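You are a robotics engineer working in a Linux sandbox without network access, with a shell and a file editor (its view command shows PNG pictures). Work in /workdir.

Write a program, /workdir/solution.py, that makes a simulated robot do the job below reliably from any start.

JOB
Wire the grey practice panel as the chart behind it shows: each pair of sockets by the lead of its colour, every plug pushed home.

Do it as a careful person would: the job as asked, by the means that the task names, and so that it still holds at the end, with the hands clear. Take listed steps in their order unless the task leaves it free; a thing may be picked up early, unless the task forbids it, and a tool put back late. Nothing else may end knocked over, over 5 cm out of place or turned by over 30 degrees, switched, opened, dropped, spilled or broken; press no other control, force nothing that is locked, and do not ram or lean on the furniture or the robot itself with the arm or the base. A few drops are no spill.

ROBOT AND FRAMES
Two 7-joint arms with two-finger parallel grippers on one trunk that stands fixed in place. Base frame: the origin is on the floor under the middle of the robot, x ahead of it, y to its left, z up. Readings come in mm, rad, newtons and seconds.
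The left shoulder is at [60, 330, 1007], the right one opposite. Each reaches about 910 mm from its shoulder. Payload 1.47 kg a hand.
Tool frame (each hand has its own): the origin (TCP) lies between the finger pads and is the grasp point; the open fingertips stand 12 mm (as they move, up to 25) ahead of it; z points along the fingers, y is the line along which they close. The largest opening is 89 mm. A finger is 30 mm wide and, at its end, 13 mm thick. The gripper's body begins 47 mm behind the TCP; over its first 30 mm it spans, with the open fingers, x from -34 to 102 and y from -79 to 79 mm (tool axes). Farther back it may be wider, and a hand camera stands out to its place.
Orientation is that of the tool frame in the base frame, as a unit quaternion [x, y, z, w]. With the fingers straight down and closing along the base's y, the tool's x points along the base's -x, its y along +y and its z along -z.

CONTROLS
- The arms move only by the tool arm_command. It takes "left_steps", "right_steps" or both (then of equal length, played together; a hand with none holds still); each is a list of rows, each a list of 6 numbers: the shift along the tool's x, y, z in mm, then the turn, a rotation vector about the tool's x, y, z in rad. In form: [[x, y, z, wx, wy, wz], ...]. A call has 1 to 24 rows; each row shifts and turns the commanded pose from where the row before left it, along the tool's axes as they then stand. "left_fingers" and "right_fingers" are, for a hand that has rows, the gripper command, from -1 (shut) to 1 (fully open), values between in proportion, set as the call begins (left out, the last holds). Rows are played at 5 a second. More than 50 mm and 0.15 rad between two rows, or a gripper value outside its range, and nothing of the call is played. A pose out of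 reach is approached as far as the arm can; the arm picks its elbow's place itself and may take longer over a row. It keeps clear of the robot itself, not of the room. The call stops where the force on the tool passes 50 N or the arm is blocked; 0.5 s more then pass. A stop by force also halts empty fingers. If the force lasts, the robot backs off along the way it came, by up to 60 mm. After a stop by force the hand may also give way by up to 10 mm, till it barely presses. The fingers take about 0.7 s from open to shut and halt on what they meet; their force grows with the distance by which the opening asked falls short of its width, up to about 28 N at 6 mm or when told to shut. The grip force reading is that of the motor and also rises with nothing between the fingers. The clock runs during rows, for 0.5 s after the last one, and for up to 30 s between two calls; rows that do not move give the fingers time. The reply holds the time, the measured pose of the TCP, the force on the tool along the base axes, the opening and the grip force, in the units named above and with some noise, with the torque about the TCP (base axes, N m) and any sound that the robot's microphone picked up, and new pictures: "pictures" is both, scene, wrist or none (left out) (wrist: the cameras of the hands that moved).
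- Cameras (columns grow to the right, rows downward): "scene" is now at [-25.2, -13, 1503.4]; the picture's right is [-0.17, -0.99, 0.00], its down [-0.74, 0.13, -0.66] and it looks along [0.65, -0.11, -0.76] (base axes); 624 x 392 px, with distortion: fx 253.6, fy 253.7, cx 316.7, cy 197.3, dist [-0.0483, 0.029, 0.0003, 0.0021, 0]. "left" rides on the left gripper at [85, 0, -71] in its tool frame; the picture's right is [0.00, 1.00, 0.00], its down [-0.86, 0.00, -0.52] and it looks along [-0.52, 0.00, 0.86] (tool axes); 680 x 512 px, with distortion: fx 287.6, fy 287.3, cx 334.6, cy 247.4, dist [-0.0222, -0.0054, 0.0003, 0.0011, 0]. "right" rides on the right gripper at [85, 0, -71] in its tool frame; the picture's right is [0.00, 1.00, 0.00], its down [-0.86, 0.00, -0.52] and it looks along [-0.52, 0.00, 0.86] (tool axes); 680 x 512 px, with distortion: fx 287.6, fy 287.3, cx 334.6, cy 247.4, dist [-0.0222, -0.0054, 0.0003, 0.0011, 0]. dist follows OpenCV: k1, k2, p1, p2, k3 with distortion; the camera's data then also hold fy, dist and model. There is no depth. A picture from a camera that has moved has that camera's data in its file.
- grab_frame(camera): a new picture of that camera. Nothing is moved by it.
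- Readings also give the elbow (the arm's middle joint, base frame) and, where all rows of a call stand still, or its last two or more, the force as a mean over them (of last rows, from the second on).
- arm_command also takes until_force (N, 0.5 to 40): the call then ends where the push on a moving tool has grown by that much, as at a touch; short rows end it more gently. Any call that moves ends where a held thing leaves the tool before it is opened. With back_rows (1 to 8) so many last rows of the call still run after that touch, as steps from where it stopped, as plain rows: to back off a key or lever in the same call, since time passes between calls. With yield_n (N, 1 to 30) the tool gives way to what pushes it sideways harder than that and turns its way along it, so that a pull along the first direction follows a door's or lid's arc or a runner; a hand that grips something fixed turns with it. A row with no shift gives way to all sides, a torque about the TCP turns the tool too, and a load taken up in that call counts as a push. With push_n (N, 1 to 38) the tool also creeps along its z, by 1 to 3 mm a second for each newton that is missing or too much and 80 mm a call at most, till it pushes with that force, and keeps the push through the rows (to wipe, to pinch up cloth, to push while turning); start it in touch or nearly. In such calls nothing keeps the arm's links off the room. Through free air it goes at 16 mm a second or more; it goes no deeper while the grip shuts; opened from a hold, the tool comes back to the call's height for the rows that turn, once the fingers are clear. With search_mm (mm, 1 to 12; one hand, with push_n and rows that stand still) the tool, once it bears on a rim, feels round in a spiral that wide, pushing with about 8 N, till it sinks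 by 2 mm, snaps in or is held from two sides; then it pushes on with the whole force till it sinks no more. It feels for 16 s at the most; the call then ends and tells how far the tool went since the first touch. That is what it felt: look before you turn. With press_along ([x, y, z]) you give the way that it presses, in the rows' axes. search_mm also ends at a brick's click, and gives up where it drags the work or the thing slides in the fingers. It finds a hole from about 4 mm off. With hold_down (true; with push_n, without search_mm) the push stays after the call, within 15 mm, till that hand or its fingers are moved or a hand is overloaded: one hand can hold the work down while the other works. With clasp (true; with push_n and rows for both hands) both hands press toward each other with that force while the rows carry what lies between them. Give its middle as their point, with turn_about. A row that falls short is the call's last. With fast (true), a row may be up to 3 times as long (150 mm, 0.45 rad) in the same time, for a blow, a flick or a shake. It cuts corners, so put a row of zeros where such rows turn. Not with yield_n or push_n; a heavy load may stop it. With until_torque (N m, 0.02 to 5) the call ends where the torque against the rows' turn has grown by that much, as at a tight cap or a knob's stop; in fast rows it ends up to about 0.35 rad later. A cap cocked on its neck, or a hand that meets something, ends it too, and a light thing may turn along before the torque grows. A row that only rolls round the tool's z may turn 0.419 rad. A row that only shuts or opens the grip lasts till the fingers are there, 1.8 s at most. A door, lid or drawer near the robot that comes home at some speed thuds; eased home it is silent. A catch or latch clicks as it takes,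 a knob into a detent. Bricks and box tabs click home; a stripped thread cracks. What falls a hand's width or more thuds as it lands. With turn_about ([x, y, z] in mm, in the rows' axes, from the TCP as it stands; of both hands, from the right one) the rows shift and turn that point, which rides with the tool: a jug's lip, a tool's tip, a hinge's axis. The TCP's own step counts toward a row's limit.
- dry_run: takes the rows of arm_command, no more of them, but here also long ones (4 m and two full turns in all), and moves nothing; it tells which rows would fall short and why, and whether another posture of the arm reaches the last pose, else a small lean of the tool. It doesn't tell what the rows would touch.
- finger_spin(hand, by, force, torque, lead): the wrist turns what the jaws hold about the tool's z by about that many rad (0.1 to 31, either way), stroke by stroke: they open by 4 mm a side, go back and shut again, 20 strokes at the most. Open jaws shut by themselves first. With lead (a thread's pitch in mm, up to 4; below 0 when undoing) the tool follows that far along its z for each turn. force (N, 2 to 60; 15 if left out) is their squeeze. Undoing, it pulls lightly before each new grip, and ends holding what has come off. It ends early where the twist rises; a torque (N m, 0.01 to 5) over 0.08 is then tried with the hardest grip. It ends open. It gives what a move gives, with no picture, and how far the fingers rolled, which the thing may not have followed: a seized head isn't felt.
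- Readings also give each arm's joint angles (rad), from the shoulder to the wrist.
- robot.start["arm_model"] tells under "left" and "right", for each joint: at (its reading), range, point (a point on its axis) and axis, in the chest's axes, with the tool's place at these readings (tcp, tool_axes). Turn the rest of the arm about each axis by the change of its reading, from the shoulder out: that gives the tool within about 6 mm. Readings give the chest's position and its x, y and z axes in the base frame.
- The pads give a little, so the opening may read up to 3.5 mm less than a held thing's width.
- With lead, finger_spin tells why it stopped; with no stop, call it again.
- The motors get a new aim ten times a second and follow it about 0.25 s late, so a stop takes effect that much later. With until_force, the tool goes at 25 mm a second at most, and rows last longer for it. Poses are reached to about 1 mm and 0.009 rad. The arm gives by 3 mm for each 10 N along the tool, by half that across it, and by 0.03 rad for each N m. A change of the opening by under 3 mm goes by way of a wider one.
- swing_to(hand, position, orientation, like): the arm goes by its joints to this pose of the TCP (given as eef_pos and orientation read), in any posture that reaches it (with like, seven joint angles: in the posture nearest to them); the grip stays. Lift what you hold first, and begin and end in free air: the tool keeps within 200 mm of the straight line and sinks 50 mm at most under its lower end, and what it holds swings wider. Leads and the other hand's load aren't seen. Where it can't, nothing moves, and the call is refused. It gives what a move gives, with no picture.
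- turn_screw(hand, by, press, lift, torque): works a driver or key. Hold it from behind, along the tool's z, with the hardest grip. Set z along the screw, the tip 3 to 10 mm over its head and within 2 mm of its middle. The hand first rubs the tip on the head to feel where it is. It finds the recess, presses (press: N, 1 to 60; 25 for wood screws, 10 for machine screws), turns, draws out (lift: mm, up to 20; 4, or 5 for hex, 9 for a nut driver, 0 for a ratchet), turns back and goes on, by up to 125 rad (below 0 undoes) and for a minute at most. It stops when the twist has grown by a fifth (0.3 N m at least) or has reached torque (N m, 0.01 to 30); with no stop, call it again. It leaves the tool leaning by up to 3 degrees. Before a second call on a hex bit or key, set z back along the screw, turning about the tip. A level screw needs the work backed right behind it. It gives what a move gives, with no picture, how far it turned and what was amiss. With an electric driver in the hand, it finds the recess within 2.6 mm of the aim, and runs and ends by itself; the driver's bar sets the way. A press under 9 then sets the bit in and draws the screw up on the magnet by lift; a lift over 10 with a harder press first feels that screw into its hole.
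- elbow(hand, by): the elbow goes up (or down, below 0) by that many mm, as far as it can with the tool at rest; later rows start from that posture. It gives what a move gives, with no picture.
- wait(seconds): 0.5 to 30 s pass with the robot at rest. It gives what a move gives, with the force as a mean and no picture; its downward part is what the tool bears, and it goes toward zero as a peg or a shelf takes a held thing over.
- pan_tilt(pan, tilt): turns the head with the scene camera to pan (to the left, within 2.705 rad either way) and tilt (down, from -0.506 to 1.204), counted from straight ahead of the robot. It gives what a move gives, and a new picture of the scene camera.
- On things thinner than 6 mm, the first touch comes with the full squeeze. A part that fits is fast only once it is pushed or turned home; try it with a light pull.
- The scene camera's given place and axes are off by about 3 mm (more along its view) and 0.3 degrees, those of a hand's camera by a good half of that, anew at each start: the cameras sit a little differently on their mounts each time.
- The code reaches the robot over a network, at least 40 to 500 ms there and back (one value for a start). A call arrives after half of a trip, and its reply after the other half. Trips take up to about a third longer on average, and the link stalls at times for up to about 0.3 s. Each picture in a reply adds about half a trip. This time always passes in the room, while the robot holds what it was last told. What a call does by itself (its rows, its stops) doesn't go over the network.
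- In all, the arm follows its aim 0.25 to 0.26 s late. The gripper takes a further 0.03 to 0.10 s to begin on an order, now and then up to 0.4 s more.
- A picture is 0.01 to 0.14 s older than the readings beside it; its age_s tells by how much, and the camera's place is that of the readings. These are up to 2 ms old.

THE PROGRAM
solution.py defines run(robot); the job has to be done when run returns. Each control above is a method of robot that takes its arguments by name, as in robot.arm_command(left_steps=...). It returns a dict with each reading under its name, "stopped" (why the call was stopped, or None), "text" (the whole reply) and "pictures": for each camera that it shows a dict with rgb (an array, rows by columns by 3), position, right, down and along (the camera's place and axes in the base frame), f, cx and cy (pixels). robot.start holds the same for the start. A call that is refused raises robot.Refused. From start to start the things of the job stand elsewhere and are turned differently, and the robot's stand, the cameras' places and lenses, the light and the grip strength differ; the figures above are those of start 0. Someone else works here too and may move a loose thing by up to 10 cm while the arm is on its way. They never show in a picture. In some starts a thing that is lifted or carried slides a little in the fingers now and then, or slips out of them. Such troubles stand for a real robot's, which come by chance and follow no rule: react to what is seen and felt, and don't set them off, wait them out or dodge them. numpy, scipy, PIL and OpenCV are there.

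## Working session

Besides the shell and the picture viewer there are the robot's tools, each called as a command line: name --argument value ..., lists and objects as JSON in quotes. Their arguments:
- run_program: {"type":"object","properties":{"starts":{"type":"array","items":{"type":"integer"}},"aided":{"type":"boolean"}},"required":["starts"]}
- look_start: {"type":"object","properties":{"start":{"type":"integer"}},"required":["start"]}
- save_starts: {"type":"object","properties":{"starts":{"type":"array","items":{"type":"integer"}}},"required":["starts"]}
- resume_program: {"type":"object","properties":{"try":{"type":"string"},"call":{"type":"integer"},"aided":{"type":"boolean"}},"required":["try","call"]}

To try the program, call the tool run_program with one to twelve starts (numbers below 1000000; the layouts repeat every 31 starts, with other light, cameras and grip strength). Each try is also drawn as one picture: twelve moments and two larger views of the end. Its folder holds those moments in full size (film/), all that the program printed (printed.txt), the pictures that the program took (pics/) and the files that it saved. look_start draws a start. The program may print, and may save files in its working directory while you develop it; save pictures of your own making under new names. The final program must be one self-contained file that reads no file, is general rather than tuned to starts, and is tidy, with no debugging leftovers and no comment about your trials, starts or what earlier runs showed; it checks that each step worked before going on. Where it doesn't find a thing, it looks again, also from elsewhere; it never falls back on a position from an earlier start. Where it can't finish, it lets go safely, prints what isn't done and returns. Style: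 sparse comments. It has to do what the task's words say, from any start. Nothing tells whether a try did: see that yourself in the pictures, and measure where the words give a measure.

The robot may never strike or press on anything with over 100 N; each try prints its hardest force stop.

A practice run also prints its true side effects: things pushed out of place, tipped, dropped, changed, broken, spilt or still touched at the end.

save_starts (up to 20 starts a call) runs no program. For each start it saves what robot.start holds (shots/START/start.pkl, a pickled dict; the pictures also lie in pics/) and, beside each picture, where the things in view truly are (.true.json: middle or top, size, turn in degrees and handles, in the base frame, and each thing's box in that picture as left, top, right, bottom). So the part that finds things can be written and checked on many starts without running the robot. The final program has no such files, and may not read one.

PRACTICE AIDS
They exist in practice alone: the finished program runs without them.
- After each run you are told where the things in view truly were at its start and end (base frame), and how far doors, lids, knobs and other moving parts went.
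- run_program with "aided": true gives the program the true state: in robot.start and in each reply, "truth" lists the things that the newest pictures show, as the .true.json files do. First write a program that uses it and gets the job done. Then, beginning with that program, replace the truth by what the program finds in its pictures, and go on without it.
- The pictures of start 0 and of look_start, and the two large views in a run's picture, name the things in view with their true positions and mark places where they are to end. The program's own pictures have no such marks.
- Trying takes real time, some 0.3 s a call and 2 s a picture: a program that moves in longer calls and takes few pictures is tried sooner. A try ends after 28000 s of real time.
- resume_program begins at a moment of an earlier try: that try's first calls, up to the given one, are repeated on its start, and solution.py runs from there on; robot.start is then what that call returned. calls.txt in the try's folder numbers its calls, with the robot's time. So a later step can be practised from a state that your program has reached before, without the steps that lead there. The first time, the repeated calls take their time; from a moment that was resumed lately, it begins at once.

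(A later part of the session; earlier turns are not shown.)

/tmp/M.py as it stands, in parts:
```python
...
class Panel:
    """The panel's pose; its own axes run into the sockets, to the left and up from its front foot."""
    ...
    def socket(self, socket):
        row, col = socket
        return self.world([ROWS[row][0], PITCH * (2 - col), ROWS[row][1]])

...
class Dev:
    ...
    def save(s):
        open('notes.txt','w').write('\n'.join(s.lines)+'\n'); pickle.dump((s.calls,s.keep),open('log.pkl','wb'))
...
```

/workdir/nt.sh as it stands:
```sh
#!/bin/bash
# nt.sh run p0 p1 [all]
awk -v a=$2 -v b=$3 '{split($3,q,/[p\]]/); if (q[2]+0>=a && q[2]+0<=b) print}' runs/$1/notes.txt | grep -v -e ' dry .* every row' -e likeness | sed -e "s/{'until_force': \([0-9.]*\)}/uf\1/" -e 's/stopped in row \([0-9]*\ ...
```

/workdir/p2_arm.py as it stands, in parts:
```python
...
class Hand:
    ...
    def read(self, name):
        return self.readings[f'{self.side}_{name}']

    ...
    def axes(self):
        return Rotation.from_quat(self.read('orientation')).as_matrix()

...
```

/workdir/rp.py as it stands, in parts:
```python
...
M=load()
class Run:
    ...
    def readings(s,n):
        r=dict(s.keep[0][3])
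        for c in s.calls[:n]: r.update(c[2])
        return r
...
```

```bash
cd /workdir && cat > t19.py <<'EOF'
from rp import *
import re,sys
np.set_printoptions(precision=1,suppress=True,linewidth=220)
rows=[]
for d in sorted(glob.glob(f'runs/{sys.argv[1]}_*')):
    r=Run(d[5:]); L=open(d+'/notes.txt').read().split('\n'); c=r.calls
    for i,l in enumerate(L):
        if 'MOVE' in l: w=l.split('MOVE')[1].split(); col=w[0]; sock=(int(w[1][1]),int(w[2][0])); side=w[3]; first=True
        if '  side' in l: reach=float(l.split('reach')[1])
        if '  hold' in l and 'None' not in l:
            n=int(l[1:].split()[0]); p=int(l.split(']')[0].split('p')[1]); rd=r.readings(n); tcp=np.array(rd[side+'_eef_pos']); R=M.Rotation.from_quat(rd[side+'_orientation']).as_matrix()
            rec=[s for s in r.scenes if s[2]<p][-1][3]; P=M.Panel(*rec['panel']); S=P.socket(sock)
            T=[t for t in c[n-1][2]['truth'] if t['name']==col+' plug']
            if not T: continue
            t=min(T,key=lambda t:np.linalg.norm(np.array(t['centre'])-tcp)); tc=np.array(t['centre'])
            meant=tcp+R@[-M.BACK,0,reach]
            nxt=[s for s in r.scenes if s[2]>p]
            tt=None
            for cc in c[n:nxt[0][1]] if nxt else []:
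                if cc[0]=='grab_frame':
                    for t2 in cc[2]['truth']:
                        if t2['name']==col+' plug' and np.linalg.norm(np.array(t2['centre'])-S+13*P.axes[0])<8: tt=np.array(t2['centre'])
            m=[m for m in L[i+1:] if '  push' in m or 'SURVEY' in m or '  hold' in m][0]
            if 'push' not in m or tt is None: continue
            n2=int(m[1:].split()[0]); sh=float(m.split()[4]); ok=sh<8
            tcp2=np.array(c[n2-1][2][side+'_eef_pos']); tcp1=np.array(r.readings(n2-1)[side+'_eef_pos'])
            vis=np.array(l.split('hold [')[1].split(']')[0].split(),float); rim=np.array(l.split('[')[-1].split(']')[0].split(),float); nr=int(l.split('rims')[1].split()[0])
            row=[ok,*(P.axes@(tc-meant)),*vis,*(P.axes@(tt-S))[1:],*rim[1:],*(P.axes@(tc-tcp+tcp1-tt))[1:],*(P.axes@(tc-tcp+tcp2-tt))[1:],t['tilt']-90,nr,sh]
            if first: rows.append(row)
            if not ok or not first: print(d[14:],p,col[0],sock,side[0],'true',np.array(row[1:4]),'vis',vis,'sock %.1f'%row[7],'rim',nr,rim[:2],'before',np.array(row[11:13]),'after',np.array(row[13:15]),'tilt',t['tilt'],'yaw',round((t['yaw']-P.heading)%180-90),'short',sh)
            first=False
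A=np.array(rows); print(len(A)); np.save('/tmp/t19.npy',A)
for ok in (1,0): print(ok,A[A[:,0]==ok].mean(0),'\n ',A[A[:,0]==ok].std(0))
print('ok |y|',np.sort(np.abs(A[A[:,0]==1,11]))[-10:],'z',np.sort(A[A[:,0]==1,12])[[0,1,2,3,4,-5,-4,-3,-2,-1]])
EOF
python3 t19.py 016
```

```text
33 40 g (1, 1) l true [1.1 0.3 0.6] vis [ 1.9 -0.8  0.2] sock 1.3 rim 76 [0.5 0.8] before [0.  1.7] after [-1.5  1.6] tilt 91 yaw 0 short 15.59
33 41 g (1, 1) l true [1.6 0.2 0.1] vis [ 1.4 -0.8  1. ] sock 1.3 rim 75 [0.4 0.9] before [ 0.3 -2. ] after [ 0.5 -0.4] tilt 91 yaw 0 short 0.46
33 46 b (0, 4) l true [ 0.1 -0.1 -0.1] vis [-0.1 -0.8  0.2] sock 2.2 rim 12 [0. 0.] before [-2.4  0. ] after [-1.7 -0.3] tilt 90 yaw 0 short 15.2
33 47 b (0, 4) l true [ 0.3 -0.1 -0.4] vis [-0.6 -0.7  0.2] sock 2.2 rim 13 [0. 0.] before [-2.6 -2.7] after [-2.  -1.5] tilt 91 yaw 0 short 16.2
33 48 b (0, 4) l true [0.4 0.5 0.2] vis [-0.4 -0.7  0.6] sock 2.2 rim 12 [0. 0.] before [-2.4  3.3] after [-2.2  2.8] tilt 91 yaw 1 short 16.37
33 49 b (0, 4) l true [-0.6 -0.1 -0.1] vis [-0.6 -0.7  0.2] sock 2.2 rim 9 [0. 0.] before [-0.5  0.7] after [-0.2  0. ] tilt 91 yaw 1 short 0.85
34 36 o (0, 3) r true [1.8 0.6 0.5] vis [ 0.9 -1.   3.2] sock 0.7 rim 54 [ 0.7 -0.8] before [0.3 0.9] after [0.4 1.1] tilt 91 yaw 0 short 3.79
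34 37 o (0, 3) r true [ 1.4  0.4 -0.4] vis [ 0.4 -0.9  2.1] sock 0.7 rim 55 [ 1.  -0.6] before [0.1 1.1] after [0.1 1.3] tilt 90 yaw 0 short 2.32
34 58 g (0, 2) r true [ 0.2 -0.6 -0.5] vis [-1.1 -1.2  2.5] sock -0.5 rim 52 [ 0.3 -0.9] before [0. 0.] after [-0.3  0.1] tilt 89 yaw -1 short 4.02
34 59 g (0, 2) r true [ 0.3 -0.5 -0.6] vis [-0.9 -1.1  1.3] sock -0.5 rim 44 [ 0.2 -0.6] before [-0.2  2. ] after [-0.1  2.1] tilt 89 yaw 0 short 3.28
34 74 g (1, 1) r true [1.6 0.1 0.6] vis [ 0.6 -0.8  0. ] sock 0.7 rim 63 [ 0.5 -0.3] before [0.  1.2] after [0.3 0.6] tilt 90 yaw -1 short 14.6
34 75 g (1, 1) r true [ 0.6 -0.3  0.5] vis [ 0.4 -0.8  0. ] sock 0.7 rim 59 [ 0.5 -0.3] before [-0.4 -1.1] after [0.2 0.3] tilt 90 yaw -1 short 14.24
34 76 g (1, 1) r true [1.3 0.6 0.5] vis [ 0.1 -1.2  0. ] sock 0.7 rim 61 [ 0.4 -0.7] before [-0.3  4.4] after [0.7 0.9] tilt 90 yaw 0 short 0.5
35 41 o (1, 0) l true [-0.8  0.4  1.4] vis [-0.1 -0.1  3.6] sock 0.3 rim 53 [1.  0.4] before [ 0.3 -0.9] after [ 0.2 -0.8] tilt 93 yaw 0 short 0.99
35 56 b (0, 4) l true [-1.1 -0.1  0.4] vis [-1.1 -0.6  0. ] sock 0.8 rim 12 [0. 0.] before [-0.9  2.2] after [-2.5  3.1] tilt 90 yaw 0 short 15.52
35 57 b (0, 4) l true [-1.3 -0.5 -0.4] vis [-0.9 -0.4  0. ] sock 0.8 rim 7 [0. 0.] before [-1.2 -1.1] after [-1.7 -1.1] tilt 91 yaw 0 short 13.56
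35 58 b (0, 4) l true [-0.9  0.2 -0.2] vis [-1.1 -0.2  0. ] sock 0.8 rim 20 [1.1 0.3] before [-0.5  3.3] after [-2.3  2.9] tilt 91 yaw 0 short 16.32
35 59 b (0, 4) l true [-1.  -0.4  0.5] vis [-2.4  0.2  2.5] sock 0.8 rim 10 [0. 0.] before [ 1.4 -0.1] after [-0.5  0.5] tilt 91 yaw 0 short 0.82
41 59 b (0, 4) l true [2.  0.4 0.5] vis [0.4 1.1 1.7] sock -0.7 rim 16 [-1.5  1. ] before [ 0.8 -0.2] after [ 0.6 -0.5] tilt 91 yaw 0 short 14.84
41 60 b (0, 4) l true [ 1.8  0.6 -0.2] vis [0.9 1.4 1. ] sock -0.7 rim 16 [-1.  1.] before [ 1.1 -3. ] after [ 0.8 -1. ] tilt 91 yaw 1 short 14.41
41 61 b (0, 4) l true [ 1.9 -0.2 -0.2] vis [0.9 1.2 1. ] sock -0.7 rim 19 [-0.6  1. ] before [0.5 2.3] after [-0.1 -0.1] tilt 91 yaw 0 short 0.79
43 55 g (0, 2) r true [-0.2 -0.5 -0.6] vis [ 0.1  0.3 -0.1] sock -1.5 rim 15 [0. 0.] before [1.4 0. ] after [-0.  -0.6] tilt 90 yaw 0 short 13.9
43 56 g (0, 2) r true [-0.5 -0.3 -0.5] vis [-0.1  0.5 -0.1] sock -1.5 rim 12 [0. 0.] before [ 1.6 -2.1] after [ 0.7 -1.5] tilt 90 yaw 0 short 15.74
43 57 g (0, 2) r true [-0.7 -0.1  0.1] vis [ 0.4  0.7 -0.5] sock -1.5 rim 14 [0. 0.] before [1.4 4.7] after [2.7 3.2] tilt 90 yaw 0 short 15.4
43 58 g (0, 2) r true [-0.6 -0.4 -0. ] vis [-0.1  0.5  0.2] sock -1.5 rim 16 [ 0.7 -0.7] before [1.9 0. ] after [ 3.3 -1.2] tilt 90 yaw 0 short 16.9
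43 59 g (0, 2) r true [-0.7 -0.3 -0.3] vis [-0.1  0.5 -0.5] sock -1.5 rim 9 [0. 0.] before [-1.5  1.3] after [-0.5  0. ] tilt 90 yaw 0 short 0.26
45 41 r (1, 2) l true [0.4 0.6 1.4] vis [ 0.1 -1.1  4.3] sock 0.4 rim 103 [ 0.5 -0.4] before [ 0.8 -0.8] after [ 1.1 -0.7] tilt 93 yaw 1 short 1.86
45 47 g (0, 2) r true [1.1 0.  0.3] vis [-0.1 -2.   2.1] sock 0.5 rim 43 [-0.3 -1.4] before [-0.  -0.3] after [ 0.2 -0.1] tilt 90 yaw 0 short 0.5
49 55 g (0, 2) r true [ 0.7 -0.2  0.3] vis [ 0.9  0.5 -0.1] sock -1.2 rim 8 [0. 0.] before [0.8 1.4] after [0.9 0.4] tilt 90 yaw 0 short 13.97
49 56 g (0, 2) r true [ 1.4  0.2 -0.6] vis [ 0.9  0.8 -0.5] sock -1.2 rim 4 [0. 0.] before [ 1.4 -1.5] after [ 2. -1.] tilt 91 yaw 0 short 14.9
49 57 g (0, 2) r true [ 1.4  0.  -0.2] vis [0.9 0.4 0. ] sock -1.2 rim 22 [ 1.1 -1.3] before [0.  2.9] after [1.7 2.4] tilt 90 yaw 0 short 16.6
49 58 g (0, 2) r true [ 1.1  0.2 -0. ] vis [1.1 0.5 0. ] sock -1.2 rim 5 [0. 0.] before [3.7 1.4] after [5.3 0.6] tilt 91 yaw 0 short 15.6
49 59 g (0, 2) r true [ 1.2  0.5 -0.1] vis [ 1.1  0.6 -0.5] sock -1.2 rim 5 [0. 0.] before [-1.   2.2] after [ 0.6 -0.1] tilt 91 yaw 0 short -0.44
50 60 g (0, 2) l true [-1.2  0.1  0.1] vis [-1.1  0.4  1.3] sock -0.7 rim 45 [ 0.4 -0.5] before [ 0.1 -1.3] after [ 0.6 -1.3] tilt 92 yaw 0 short 1.16
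115
1 [ 1.   0.  -0.1  0.1 -0.1  0.   0.1 -0.1  0.  -0.   0.   0.1  1.  -0.1  0.1  0.4 60.9  0.4] 
  [ 0.   1.1  0.3  0.4  1.1  0.9  0.4  1.   0.   0.7  0.   0.8  0.5  0.5  0.4  0.7 40.   0.9]
0 [ 0.   0.6 -0.   0.2  0.4 -0.2  0.3  0.2  0.   0.2  0.  -0.   0.9 -0.6  0.6  0.3 28.9 14.8] 
  [ 0.   1.   0.3  0.4  0.9  0.7  0.6  1.3  0.   0.4  0.   1.2  0.9  1.2  1.2  0.5 26.   0.6]
ok |y| [1.2 1.2 1.3 1.3 1.3 1.4 1.6 1.7 2.1 2.4] z [-1.1 -0.6  0.   0.   0.   1.9  2.   2.   2.1  2.1]
```

```bash
cd /workdir && ./nt.sh 016_start34 33 72 | grep -v -e '  loose' -e elbow | cut -c1-210
```

```text
[161 p33] SURVEY [ 656.2 -162.5 740. ] -0.50 seated 00:0.0/-0.9/0.86 12:-0.2/-1.3/0.66 01:-0.1/-0.5/0.66 14:0.5/-0.1/0.67
[161 p33] loose o(-113,-55,6.0 h-5 t0 0.95) o(-112,-10,6.1 h-7 t0 0.93) g(-142,-140,6.0 h14 t0 0.85) g(-151,-106,6.2 h14 t0 0.82) b(-78,209,6.8 h-28 t0 0.88) b(-61,240,6.2 h-28 t0 0.87)
[161 p33] order ogb []
[162 p33] MOVE orange (0, 3) right direct plug 0.01 [-122.4 -55.3 6.5] yaw -5 [(-172, -30), (-126, 148), (-137, -39)]
[165 p34] closer [-0.1 0.1 0. ] turn 0.01 pitch 0.00 cost 0.00 0.00 entry [0. 0. 0.] exit [0. 0. 1.] z 766.00 0.93
[170 p34] width 12.80
[170 p34] side [0. 0. 0.] reach 19.29
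[182 p35] hold [ 0.9 -0.9 0.6] rims 55 [ 0.6 -0.4 0. ]
[186 p35] mv r [ 582.9 -227.3 789.7] -1 err [-17. 0.2 -0.7] -0.5 F [-2.6 -1.4 1.2] w 12.80 13.00 STOP r15
[186 p35] push 2.96 [20. 0.1 -0.7]
[188 p36] hold [ 0.9 -1. 3.2] rims 54 [ 0.7 -0.8 0. ]
[191 p36] mv r [ 584. -227.3 789.7] -1 err [-17.8 0.3 0.2] 0.1 F [-2.1 -2.6 -0.7] w 13.00 13.00 STOP r5
[191 p36] push 3.79 [0.2 0.1 0.2]
[193 p37] hold [ 0.4 -0.9 2.1] rims 55 [ 1. -0.6 0. ]
[196 p37] mv r [ 583.8 -227.2 790.8] -1 err [-16.3 0.1 0.2] 0.0 F [-1.8 -3.2 -0.4] w 12.60 13.00 STOP r5
[196 p37] push 2.32 [0.3 0. 0.2]
[198 p38] hold [-1.4 -1.3 0.6] rims 52 [ 0.6 -0.8 0. ]
[207 p41] SURVEY [ 656.5 -162.7 740. ] -0.49 seated 00:-0.0/-0.3/0.85 12:-0.4/-2.1/0.69 03:2.0/1.6/0.54 01:0.1/-0.4/0.72 14:0.0/0.2/0.70
[207 p41] loose o(-183,115,6.6 h91 t0 0.93) g(-142,-139,5.9 h14 t0 0.86) g(-151,-106,6.3 h14 t0 0.84) b(-61,240,6.5 h-27 t0 0.89) b(-78,209,7.1 h-27 t0 0.88)
[207 p41] PUSH AGAIN (0, 3) 0.00 [0. 0. 0.]
[214 p41] width 12.80
[215 p41] mv r [ 583.5 -227.5 789.4] -0 err [-17. 0.1 -0.1] -0.0 F [-0.5 -0.1 1.6] w 12.80 13.00 STOP r4
[215 p41] push 2.99 [ 0.2 0. -0.1]
[224 p44] SURVEY [ 656.5 -162.8 740. ] -0.45 seated 00:-0.2/-1.2/0.85 12:-0.1/-1.3/0.69 03:2.1/1.0/0.67 01:0.0/-1.3/0.66 14:0.2/-1.8/0.54
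[224 p44] loose o(-183,115,6.0 h92 t0 0.91) g(-142,-139,5.5 h14 t0 0.86) g(-151,-105,5.7 h14 t0 0.84) b(-77,210,5.7 h-28 t0 0.90) b(-60,241,5.7 h-28 t0 0.87)
[224 p44] PUSH AGAIN (0, 3) 0.00 [0. 0. 0.]
[229 p44] width 12.90
[230 p44] mv r [ 583.5 -228. 789.6] -0 err [-17.8 0.5 -0.1] 0.1 F [-2.2 1.6 1.2] w 12.90 13.00 STOP r5
[230 p44] push 3.79 [-0.8 0.4 -0.1]
[239 p47] SURVEY [ 656.5 -162.7 740. ] -0.43 seated 00:-0.0/-1.0/0.84 12:-0.0/-1.8/0.64 03:3.5/2.6/0.65 01:0.0/-0.9/0.67 14:0.2/-0.3/0.61
[239 p47] loose o(-183,115,6.1 h92 t0 0.92) g(-142,-139,5.7 h14 t0 0.86) g(-151,-105,5.7 h14 t0 0.86) b(-77,210,5.7 h-28 t0 0.91) b(-60,241,5.5 h-28 t0 0.88)
[239 p47] PUSH AGAIN (0, 3) 0.00 [0. 0. 0.]
[246 p47] width 12.60
[247 p47] mv r [ 583.5 -227.6 788.1] -0 err [-15.8 -0.1 0.1] -0.1 F [-0.5 0.2 0.6] w 12.60 13.00 STOP r4
[247 p47] push 1.84 [ 1.5 -0.2 0.1]
[256 p50] SURVEY [ 656.6 -162.7 740. ] -0.44 seated 00:-0.0/-1.0/0.85 12:-0.1/-1.0/0.68 03:2.0/1.0/0.61 01:0.0/-0.8/0.71 14:0.2/-0.6/0.61
[256 p50] loose o(-183,115,6.4 h92 t0 0.92) g(-142,-139,6.2 h14 t0 0.88) g(-151,-105,6.0 h14 t0 0.87) b(-78,210,6.4 h-28 t0 0.90) b(-61,240,6.2 h-27 t0 0.88)
[256 p50] order ogb []
[259 p50] MOVE orange (1, 0) left direct plug 0.31 [-183.2 107. 6.5] yaw 92 []
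[262 p51] closer [0.1 0.2 0. ] turn -0.04 pitch 0.00 cost 0.00 0.00 entry [0. 0. 0.] exit [0. 0. 1.] z 766.00 0.92
[266 p51] width 13.00
[266 p51] side [0. 0. 0.] reach 19.40
[272 p52] hold [-0.4 -0.7 0. ] rims 59 [ 0.5 -0. 0. ]
[274 p52] mv l [651. -30. 856.4] -0 err [-14.4 -0.5 -0.4] 0.2 F [-0.8 0.3 -1.7] w 13.00 13.00 STOP r16
[274 p52] push 0.42 [22.6 -0.6 -0.4]
[285 p55] SURVEY [ 656.6 -162.1 740. ] -0.44 seated 00:-0.0/-1.1/0.80 12:-0.1/-1.2/0.73 03:2.1/0.4/0.52 10:0.0/-1.7/0.66 01:0.3/-0.8/0.65 14:0.0/-1.0/0.57
[285 p55] loose g(-151,-106,6.1 h14 t0 0.85) g(-142,-140,5.7 h14 t0 0.84) b(-78,209,7.1 h-28 t0 0.86) b(-61,240,6.3 h-28 t0 0.85)
[285 p55] order gb []
[286 p55] MOVE green (0, 2) right direct plug 0.03 [-150.8 -142.6 6.5] yaw 14 [(-173, -166), (-126, 215), (-137, 26)]
[289 p56] closer [-0.1 0.1 0. ] turn 0.20 pitch 0.00 cost 0.00 0.00 entry [0. 0. 0.] exit [0. 0. 1.] z 766.00 0.85
[294 p56] width 12.70
[294 p56] side [ -0. -36. 0.] reach 19.40
[308 p57] hold [-0.4 -0.9 0. ] rims 40 [ 0.5 -1.1 0. ]
[310 p57] mv r [ 584.9 -161.8 790.4] -0 err [-17.3 0.3 -0.3] 0.1 F [-2.1 0.2 -2.9] w 12.70 13.00 STOP r15
[310 p57] push 3.34 [19.7 0.2 -0.3]
[312 p58] hold [-1.1 -1.2 2.5] rims 52 [ 0.3 -0.9 0. ]
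[315 p58] mv r [ 585.5 -161.4 790. ] -1 err [-18. -0.2 0.1] 0.3 F [ 0.2 0.4 -0.6] w 12.80 13.00 STOP r5
[315 p58] push 4.02 [ 0.1 -0.3 0.1]
[317 p59] hold [-0.9 -1.1 1.3] rims 44 [ 0.2 -0.6 0. ]
[320 p59] mv r [ 585.2 -161.8 792.1] -1 err [-17.3 0.2 0.1] 0.1 F [-0.2 1.3 0.3] w 12.80 13.00 STOP r4
[320 p59] push 3.28 [0.3 0.1 0.1]
[322 p60] hold [-2.1 -1. 0. ] rims 50 [ 0.4 -0.9 0. ]
[331 p63] SURVEY [ 656.7 -162.7 740. ] -0.50 seated 00:nan/-1.0/0.84 12:-0.7/-0.2/0.66 03:1.6/0.9/0.63 10:-0.1/-1.3/0.69 01:0.0/-0.3/0.58 14:0.1/-1.1/0.70 02:1.9/2.5/0.75
[331 p63] loose g(-178,166,6.1 h87 t0 0.75) b(-78,210,6.1 h-28 t0 0.89) b(-61,240,5.8 h-28 t0 0.87)
[331 p63] PUSH AGAIN (0, 2) 0.76 [-84. 0. 0.]
[337 p63] width 13.50
[338 p63] mv r [ 584.2 -160.3 788.8] -0 err [-17.7 -0.4 -0.7] -0.0 F [-2. -0.1 1.1] w 13.00 13.00 STOP r5
[338 p63] push 3.71 [ 0.1 -0.6 -0.7]
[347 p66] SURVEY [ 656.6 -162.8 740. ] -0.48 seated 00:-0.1/-0.7/0.83 12:-0.2/-1.6/0.67 03:2.3/0.9/0.70 10:-0.0/-0.4/0.62 01:-0.0/-0.2/0.60 14:0.2/-0.9/0.55 02:2.5/1.7/0.71
[347 p66] loose g(-178,166,6.4 h87 t0 0.76) b(-78,209,6.5 h-28 t0 0.89) b(-61,240,6.1 h-28 t0 0.88)
[347 p66] PUSH AGAIN (0, 2) 0.70 [-52. 0. 0.]
[352 p66] width 13.00
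[353 p66] mv r [ 584.1 -161.7 789.6] -0 err [-15.6 0.1 0.4] 0.0 F [-0.6 1.3 0.1] w 13.00 13.00 STOP r4
[353 p66] push 1.61 [0.2 0. 0.4]
[362 p69] SURVEY [ 656.6 -162.8 740. ] -0.52 seated 00:0.0/-0.8/0.83 12:-0.2/-1.9/0.67 03:2.1/0.8/0.62 10:-0.0/-1.4/0.58 01:-0.0/-0.5/0.57 14:0.2/-1.3/0.70 02:2.4/1.6/0.69
[362 p69] loose g(-178,166,6.4 h87 t-1 0.79) b(-78,209,6.6 h-28 t0 0.90) b(-61,240,6.3 h-29 t0 0.88)
[362 p69] PUSH AGAIN (0, 2) 0.45 [-44. 0. 0.]
[375 p72] SURVEY [ 656.6 -162.8 740. ] -0.47 seated 00:0.1/-0.7/0.78 12:-0.2/-1.0/0.67 03:2.2/1.0/0.64 10:-0.1/-1.3/0.66 01:-0.1/-0.4/0.58 14:0.2/-0.9/0.60 02:2.4/1.7/0.68
[375 p72] loose g(-178,166,6.9 h88 t-1 0.73) b(-78,209,6.7 h-28 t0 0.90) b(-61,240,6.7 h-28 t0 0.88)
[375 p72] order gb []
[376 p72] MOVE green (1, 1) right direct plug 0.58 [-178.4 157.5 6.5] yaw -272 []
```

```bash
cd /workdir && cp solution.py sol016.py && sed -n 210,216p runs/016_start34/calls.txt && cat > solution.py <<'EOF'
import numpy as np
from scipy.spatial.transform import Rotation
def run(robot):
    r=robot.start
    p0=np.array(r['right_eef_pos'])
    for i in range(30):
        r=robot.arm_command(right_steps=[[-.5,0,0,0,0,0],[0]*6,[0]*6])
        F=np.array(r.get('right_mean force',r['right_ft_force']))
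        print(i,(np.array(r['right_eef_pos'])-p0).round(1),F.round(1),np.round(r['right_ft_torque'],2),r['right_grip_width'],[l for l in r['text'].split('\n') if 'hear' in l or 'snap' in l])
        if 'snap' in r['text'] or abs(F[0])>30: break
    r=robot.arm_command(right_steps=[[1,0,0,0,0,0],[0]*6,[0]*6],right_fingers=-.5,pictures='wrist')
    print([t for t in r['truth'] if 'plug' in t['name'] or 'panel' in t['name']])
EOF
```

```text
210 559.4 s arm_command
211 560.5 s arm_command
212 561.7 s arm_command
213 563.7 s arm_command
214 565.4 s arm_command
215 567.1 s arm_command
216 568.9 s arm_command
```

resume_program --try "016_start34" --call 214 --aided true

```text
start 34: the program ran to its end; ended at 591 s after 31 calls; force stops 2, the hardest at 58 N; side effects: patch panel is still touched; yellow patch lead a is still touched; yellow patch lead is still touched; picture: runs/017_start34/film.png
truly, at the start (base frame, mm): blue lead middle [439.0, 113.0, 743.0]; blue plug middle [533.0, 80.0, 746.0], turned -120.0 degrees; blue plug middle [516.0, 49.0, 746.0], turned -120.0 degrees; red lead middle [388.0, -37.0, 743.0]; red plug middle [489.0, -32.0, 746.0], turned -97.0 degrees; red plug middle [484.0, -66.0, 746.0], turned -97.0 degrees; yellow lead middle [374.0, -152.0, 744.0]; yellow plug middle [470.0, -110.0, 746.0], turned -77.0 degrees; yellow plug middle [468.0, -145.0, 746.0], turned -70.0 degrees; orange lead middle [379.0, -201.0, 744.0]; orange plug middle [473.0, -190.0, 746.0], turned -94.0 degrees; orange plug middle [482.0, -215.0, 746.0], turned -90.0 degrees; green lead middle [349.0, -308.0, 743.0]; green plug middle [440.0, -266.0, 746.0], turned -75.0 degrees; green plug middle [449.0, -300.0, 746.0], turned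 -75.0 degrees; brass spacer middle [378.0, 215.0, 749.0], turned -90.0 degrees
truly, at the end (base frame, mm): blue lead middle [439.0, 113.0, 743.0]; blue plug middle [533.0, 80.0, 746.0], turned -120.0 degrees; blue plug middle [516.0, 49.0, 746.0], turned -120.0 degrees; red lead middle [423.0, -37.0, 747.0]; red plug middle [394.0, -171.0, 747.0], turned -1.0 degrees; red plug middle [555.0, -24.0, 748.0], turned 74.0 degrees; yellow lead middle [598.0, -95.0, 802.0]; yellow plug middle [615.0, -17.0, 770.0], turned -109.0 degrees; yellow plug middle [625.0, -227.0, 836.0], turned 74.0 degrees; orange lead middle [384.0, -171.0, 743.0]; orange plug middle [481.0, -172.0, 747.0], turned -107.0 degrees; orange plug middle [479.0, -214.0, 747.0], turned -101.0 degrees; green lead middle [349.0, -308.0, 743.0]; green plug middle [440.0, -266.0, 746.0], turned -75.0 degrees; green plug middle [449.0, -300.0, 746.0], turned -75.0 degrees; practice panel middle [673.0, -103.0, 807.0], turned -105.0 degrees
 []
16 [ 4.4  0.6 -0.3] [-9.2 -1.3  2.5] [-0.03 -0.19 -0.1 ] 0.0 []
17 [ 4.5  0.7 -0.4] [-9.6 -1.9  2.2] [-0.01 -0.2  -0.11] 0.0 []
18 [ 4.6  0.9 -0.5] [-11.4  -2.1   2.9] [-0.02 -0.25 -0.17] 0.0 []
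19 [ 4.6  0.9 -0.5] [-11.1  -2.2   3. ] [ 0.04 -0.23 -0.14] 0.0 []
20 [ 4.7  0.9 -0.4] [-12.7  -2.2   2.7] [ 0.02 -0.24 -0.18] 0.0 []
21 [ 4.6  0.8 -0.4] [-12.   -0.9   2. ] [ 0.02 -0.29 -0.14] 0.0 []
22 [ 4.7  0.9 -0.5] [-14.1  -1.6   4. ] [-0.01 -0.24 -0.22] 0.0 []
23 [ 4.7  0.8 -0.4] [-14.   -1.5   2.9] [ 0.02 -0.25 -0.17] 0.0 []
24 [ 4.7  0.8 -0.4] [-14.1  -1.2   2.6] [ 0.   -0.25 -0.2 ] 0.0 []
25 [ 4.8  0.9 -0.4] [-16.4  -1.7   3.7] [ 0.   -0.26 -0.21] 0.0 []
26 [ 5.1  1.3 -0.7] [-19.3  -3.5   4.9] [-0.05 -0.28 -0.27] 0.0 []
27 [ 5.1  1.3 -0.7] [-19.2  -3.6   4.7] [-0.01 -0.27 -0.26] 0.0 []
28 [ 5.2  1.4 -0.8] [-21.5  -4.    5.6] [-0.01 -0.29 -0.3 ] 0.0 []
29 [ 5.1  1.9 -1. ] [-21.3  -3.3   5.5] [-0.02 -0.25 -0.28] 0.0 []
[{'name': 'blue plug', 'centre': [533.0, 80.0, 746.0], 'size': [13.0, 13.0, 58.0], 'yaw': -120.0, 'tilt': 90, 'foot_top_z': [740.0, 753.0]}, {'name': 'blue plug', 'centre': [516.0, 49.0, 746.0], 'size': [13.0, 13.0, 58.0], 'yaw': -120.0, 'tilt': 90, 'foot_top_z': [740.0, 753.0]}, {'name': 'red plug', 'centre': [394.0, -171.0, 747.0], 'size': [13.0, 13.0, 58.0], 'yaw': -1.0, 'tilt': 90, 'foot_top_z': [738.0, 755.0]}, {'name': 'red plug', 'centre': [555.0, -24.0, 748.0], 'size': [13.0, 13.0, 58.0], 'yaw': 74.0, 'tilt': 96, 'foot_top_z': [737.0, 759.0]}, {'name': 'yellow plug', 'centre': [615.0, -17.0, 770.0], 'size': [13.0, 13.0, 58.0], 'yaw': -109.0, 'tilt': 90, 'foot_top_z': [763.0, 777.0]}, {'name': 'yellow plug', 'centre': [625.0, -227.0, 836.0], 'size': [13.0, 13.0, 58.0], 'yaw': 74.0, 'tilt': 91, 'foot_top_z': [827.0, 845.0]}, {'name': 'orange plug', 'centre': [481.0, -172.0, 747.0], 'size': [13.0, 13.0, 58.0], 'yaw': -107.0, 'tilt': 90, 'foot_top_z': [740.0, 753.0]}, {'name': 'orange plug', 'centre': [479.0, -214.0, 747.0], 'size': [13.0, 13.0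, 58.0], 'yaw': -101.0, 'tilt': 90, 'foot_top_z': [740.0, 753.0]}, {'name': 'green plug', 'centre': [440.0, -266.0, 746.0], 'size': [13.0, 13.0, 58.0], 'yaw': -75.0, 'tilt': 90, 'foot_top_z': [740.0, 753.0]}, {'name': 'green plug', 'centre': [449.0, -300.0, 746.0], 'size': [13.0, 13.0, 58.0], 'yaw': -75.0, 'tilt': 90, 'foot_top_z': [740.0, 753.0]}, {'name': 'practice panel', 'centre': [673.0, -103.0, 807.0], 'size': [360.0, 130.0, 134.0], 'yaw': -105.0, 'tilt': 0, 'foot_top_z': [740.0, 874.0]}]
```

```bash
cd /workdir && python3 build.py && wc -l p1_vis.py p2_arm.py p3_plan.py p4_job.py devlib.py solution.py && cat p2_arm.py
```

```text
1572 lines
   660 p1_vis.py
   140 p2_arm.py
   301 p3_plan.py
   438 p4_job.py
    33 devlib.py
  1572 solution.py
  3144 total


SHOULDERS = {'left': np.array([60., 330.]), 'right': np.array([60., -330.])}
SHUT, OPEN = 0., 20.
ELBOW_UP = 1310.


def tool_axes(yaw, pitch=0.):
    """Fingers down and the camera behind them, then pitched forward and turned by yaw."""
    return Rotation.from_euler('ZY', [yaw, 180 - pitch], degrees=True).as_matrix()


class Pose:
    def __init__(self, point, yaw=0., pitch=0.):
        self.point, self.yaw, self.pitch = np.array(point, float), float(yaw), float(pitch)

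    def shifted(self, shift):
        return Pose(self.point + shift, self.yaw, self.pitch)

    def at_height(self, z):
        return Pose([*self.point[:2], z], self.yaw, self.pitch)


class Hand:
    """One arm. Its yaw is counted without wrapping, as the wrist can turn more than half a turn."""

    def __init__(self, robot, side, readings):
        self.robot, self.side, self.readings = robot, side, readings
        self.outward = 1 if side == 'left' else -1
        self.mount = np.zeros(6)
        self.yaw = 0.

    def read(self, name):
        return self.readings[f'{self.side}_{name}']

    @property
    def axes(self):
        return Rotation.from_quat(self.read('orientation')).as_matrix()

    @property
    def pose(self):
        _, across, along = self.axes.T
        yaw = self.yaw + wrap(heading_of(across) - 90 - self.yaw)
        return Pose(self.read('eef_pos'), yaw, np.degrees(np.arctan2(along @ direction(yaw), -along[2])))

    def rows(self, path, step, turn):
        last, axes, rows = self.pose, self.axes, []
        for goal in path:
            change = np.array([goal.yaw - last.yaw, goal.pitch - last.pitch])
            shift = goal.point - last.point
            count = int(np.ceil(max(np.linalg.norm(shift) / step, np.linalg.norm(change) / turn, .1)))
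            for i in range(1, count + 1):
                new = tool_axes(*(change * i / count + [last.yaw, last.pitch]))
                rows.append([*(shift / count @ axes), *Rotation.from_matrix(axes.T @ new).as_rotvec()])
                axes = new
            last = goal
        return np.array(rows).reshape(-1, 6)

    def play(self, rows, opening=None, **options):
        for first in range(0, len(rows), 24):
            order = {f'{self.side}_steps': np.asarray(rows[first:first + 24], float).tolist()}
            if opening is not None:
                order[f'{self.side}_fingers'] = opening / 44.5 - 1
            reply = self.robot.arm_command(**order, **options)
            self.readings.update(reply)
            self.yaw = self.pose.yaw
            if reply['stopped']:
                break
        return reply

    def move(self, *path, step=40., rest=1, opening=None, **options):
        """Follows the path; tells whether it got through without a stop."""
        rows = np.r_[self.rows(path, step, 6.5), np.zeros((rest, 6))]
        reply = self.play(rows, opening, **options)
        dev.moved(self, path[-1], reply, options)  #D
        return not reply['stopped']

    def settle(self, goal, within=1., **options):
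        """Takes out what is left of the way to a pose."""
        for _ in range(3):
            turn = Rotation.from_matrix(self.axes.T @ tool_axes(goal.yaw, goal.pitch)).magnitude()
            if np.linalg.norm(self.pose.point - goal.point) < within and turn < .015:
                break
            if not self.move(goal, step=10, rest=0, **options):
                return False
        return np.linalg.norm(self.pose.point - goal.point) < within + 1.5

    def grip(self, opening):
        self.play(np.zeros((3, 6)), opening)
        return self.read('grip_width')

    def reaches(self, *path):
        answer = self.robot.dry_run(**{f'{self.side}_steps': self.rows(path, 1000, 45).tolist()})
        dev.note('dry', self.side, answer['text'][:150])  #D
        return 'fall short' not in answer['text']

    def distance(self, point):
        return float(np.linalg.norm(point[:2] - SHOULDERS[self.side]))

    def yaw_for(self, point, heading):
        """The heading as a yaw on the side to which the wrist is free to turn."""
        bearing = heading_of(point[..., :2] - SHOULDERS[self.side])
        return bearing + self.outward * ((self.outward * (heading - bearing) + 32) % 360 - 32)

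    def pulled_in(self, pose, reach=640.):
        """The pose, brought sideways toward the shoulder if it is too far from it."""
        ahead = pose.point[0] - SHOULDERS[self.side][0]
        room = np.sqrt(max(reach ** 2 - ahead ** 2, 0))
        middle = SHOULDERS[self.side][1]
        return pose.shifted([0, np.clip(pose.point[1], middle - room, middle + room) - pose.point[1], 0])

    def look(self):
        reply = self.robot.grab_frame(camera=self.side)
        dev.pic()  #D
        return View(reply['pictures'][self.side], self.pose.point, self.axes,
                    max(self.read('grip_width'), 0), self.mount)

    def look_from(self, pose, opening=SHUT):
        self.move(pose, rest=3, opening=opening)
        return self.look()

    def rise(self, z=TABLE + 200):
        if self.pose.point[2] < z - 10:
            self.move(self.pose.at_height(z), step=25, rest=0)

    def raise_elbow(self):
        """Brings back an elbow that has drifted outward, where a wall may stand."""
        _, y, z = self.read('elbow')
        if self.outward * (y - SHOULDERS[self.side][1]) > 70:
            self.readings.update(self.robot.elbow(hand=self.side, by=ELBOW_UP - z))
            dev.note('  elbow', self.side, y, z, self.read('elbow'), self.read('joint angles'))  #D

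    def park(self):
        home = Pose([330, 380 * self.outward, TABLE + 290], 35 * self.outward)
        if np.linalg.norm(self.pose.point - home.point) > 25:
            self.rise()
            for pose in (Pose((self.pose.point + home.point) / 2, home.yaw), home):
                self.raise_elbow()
                self.move(pose, rest=0)
            self.raise_elbow()
```

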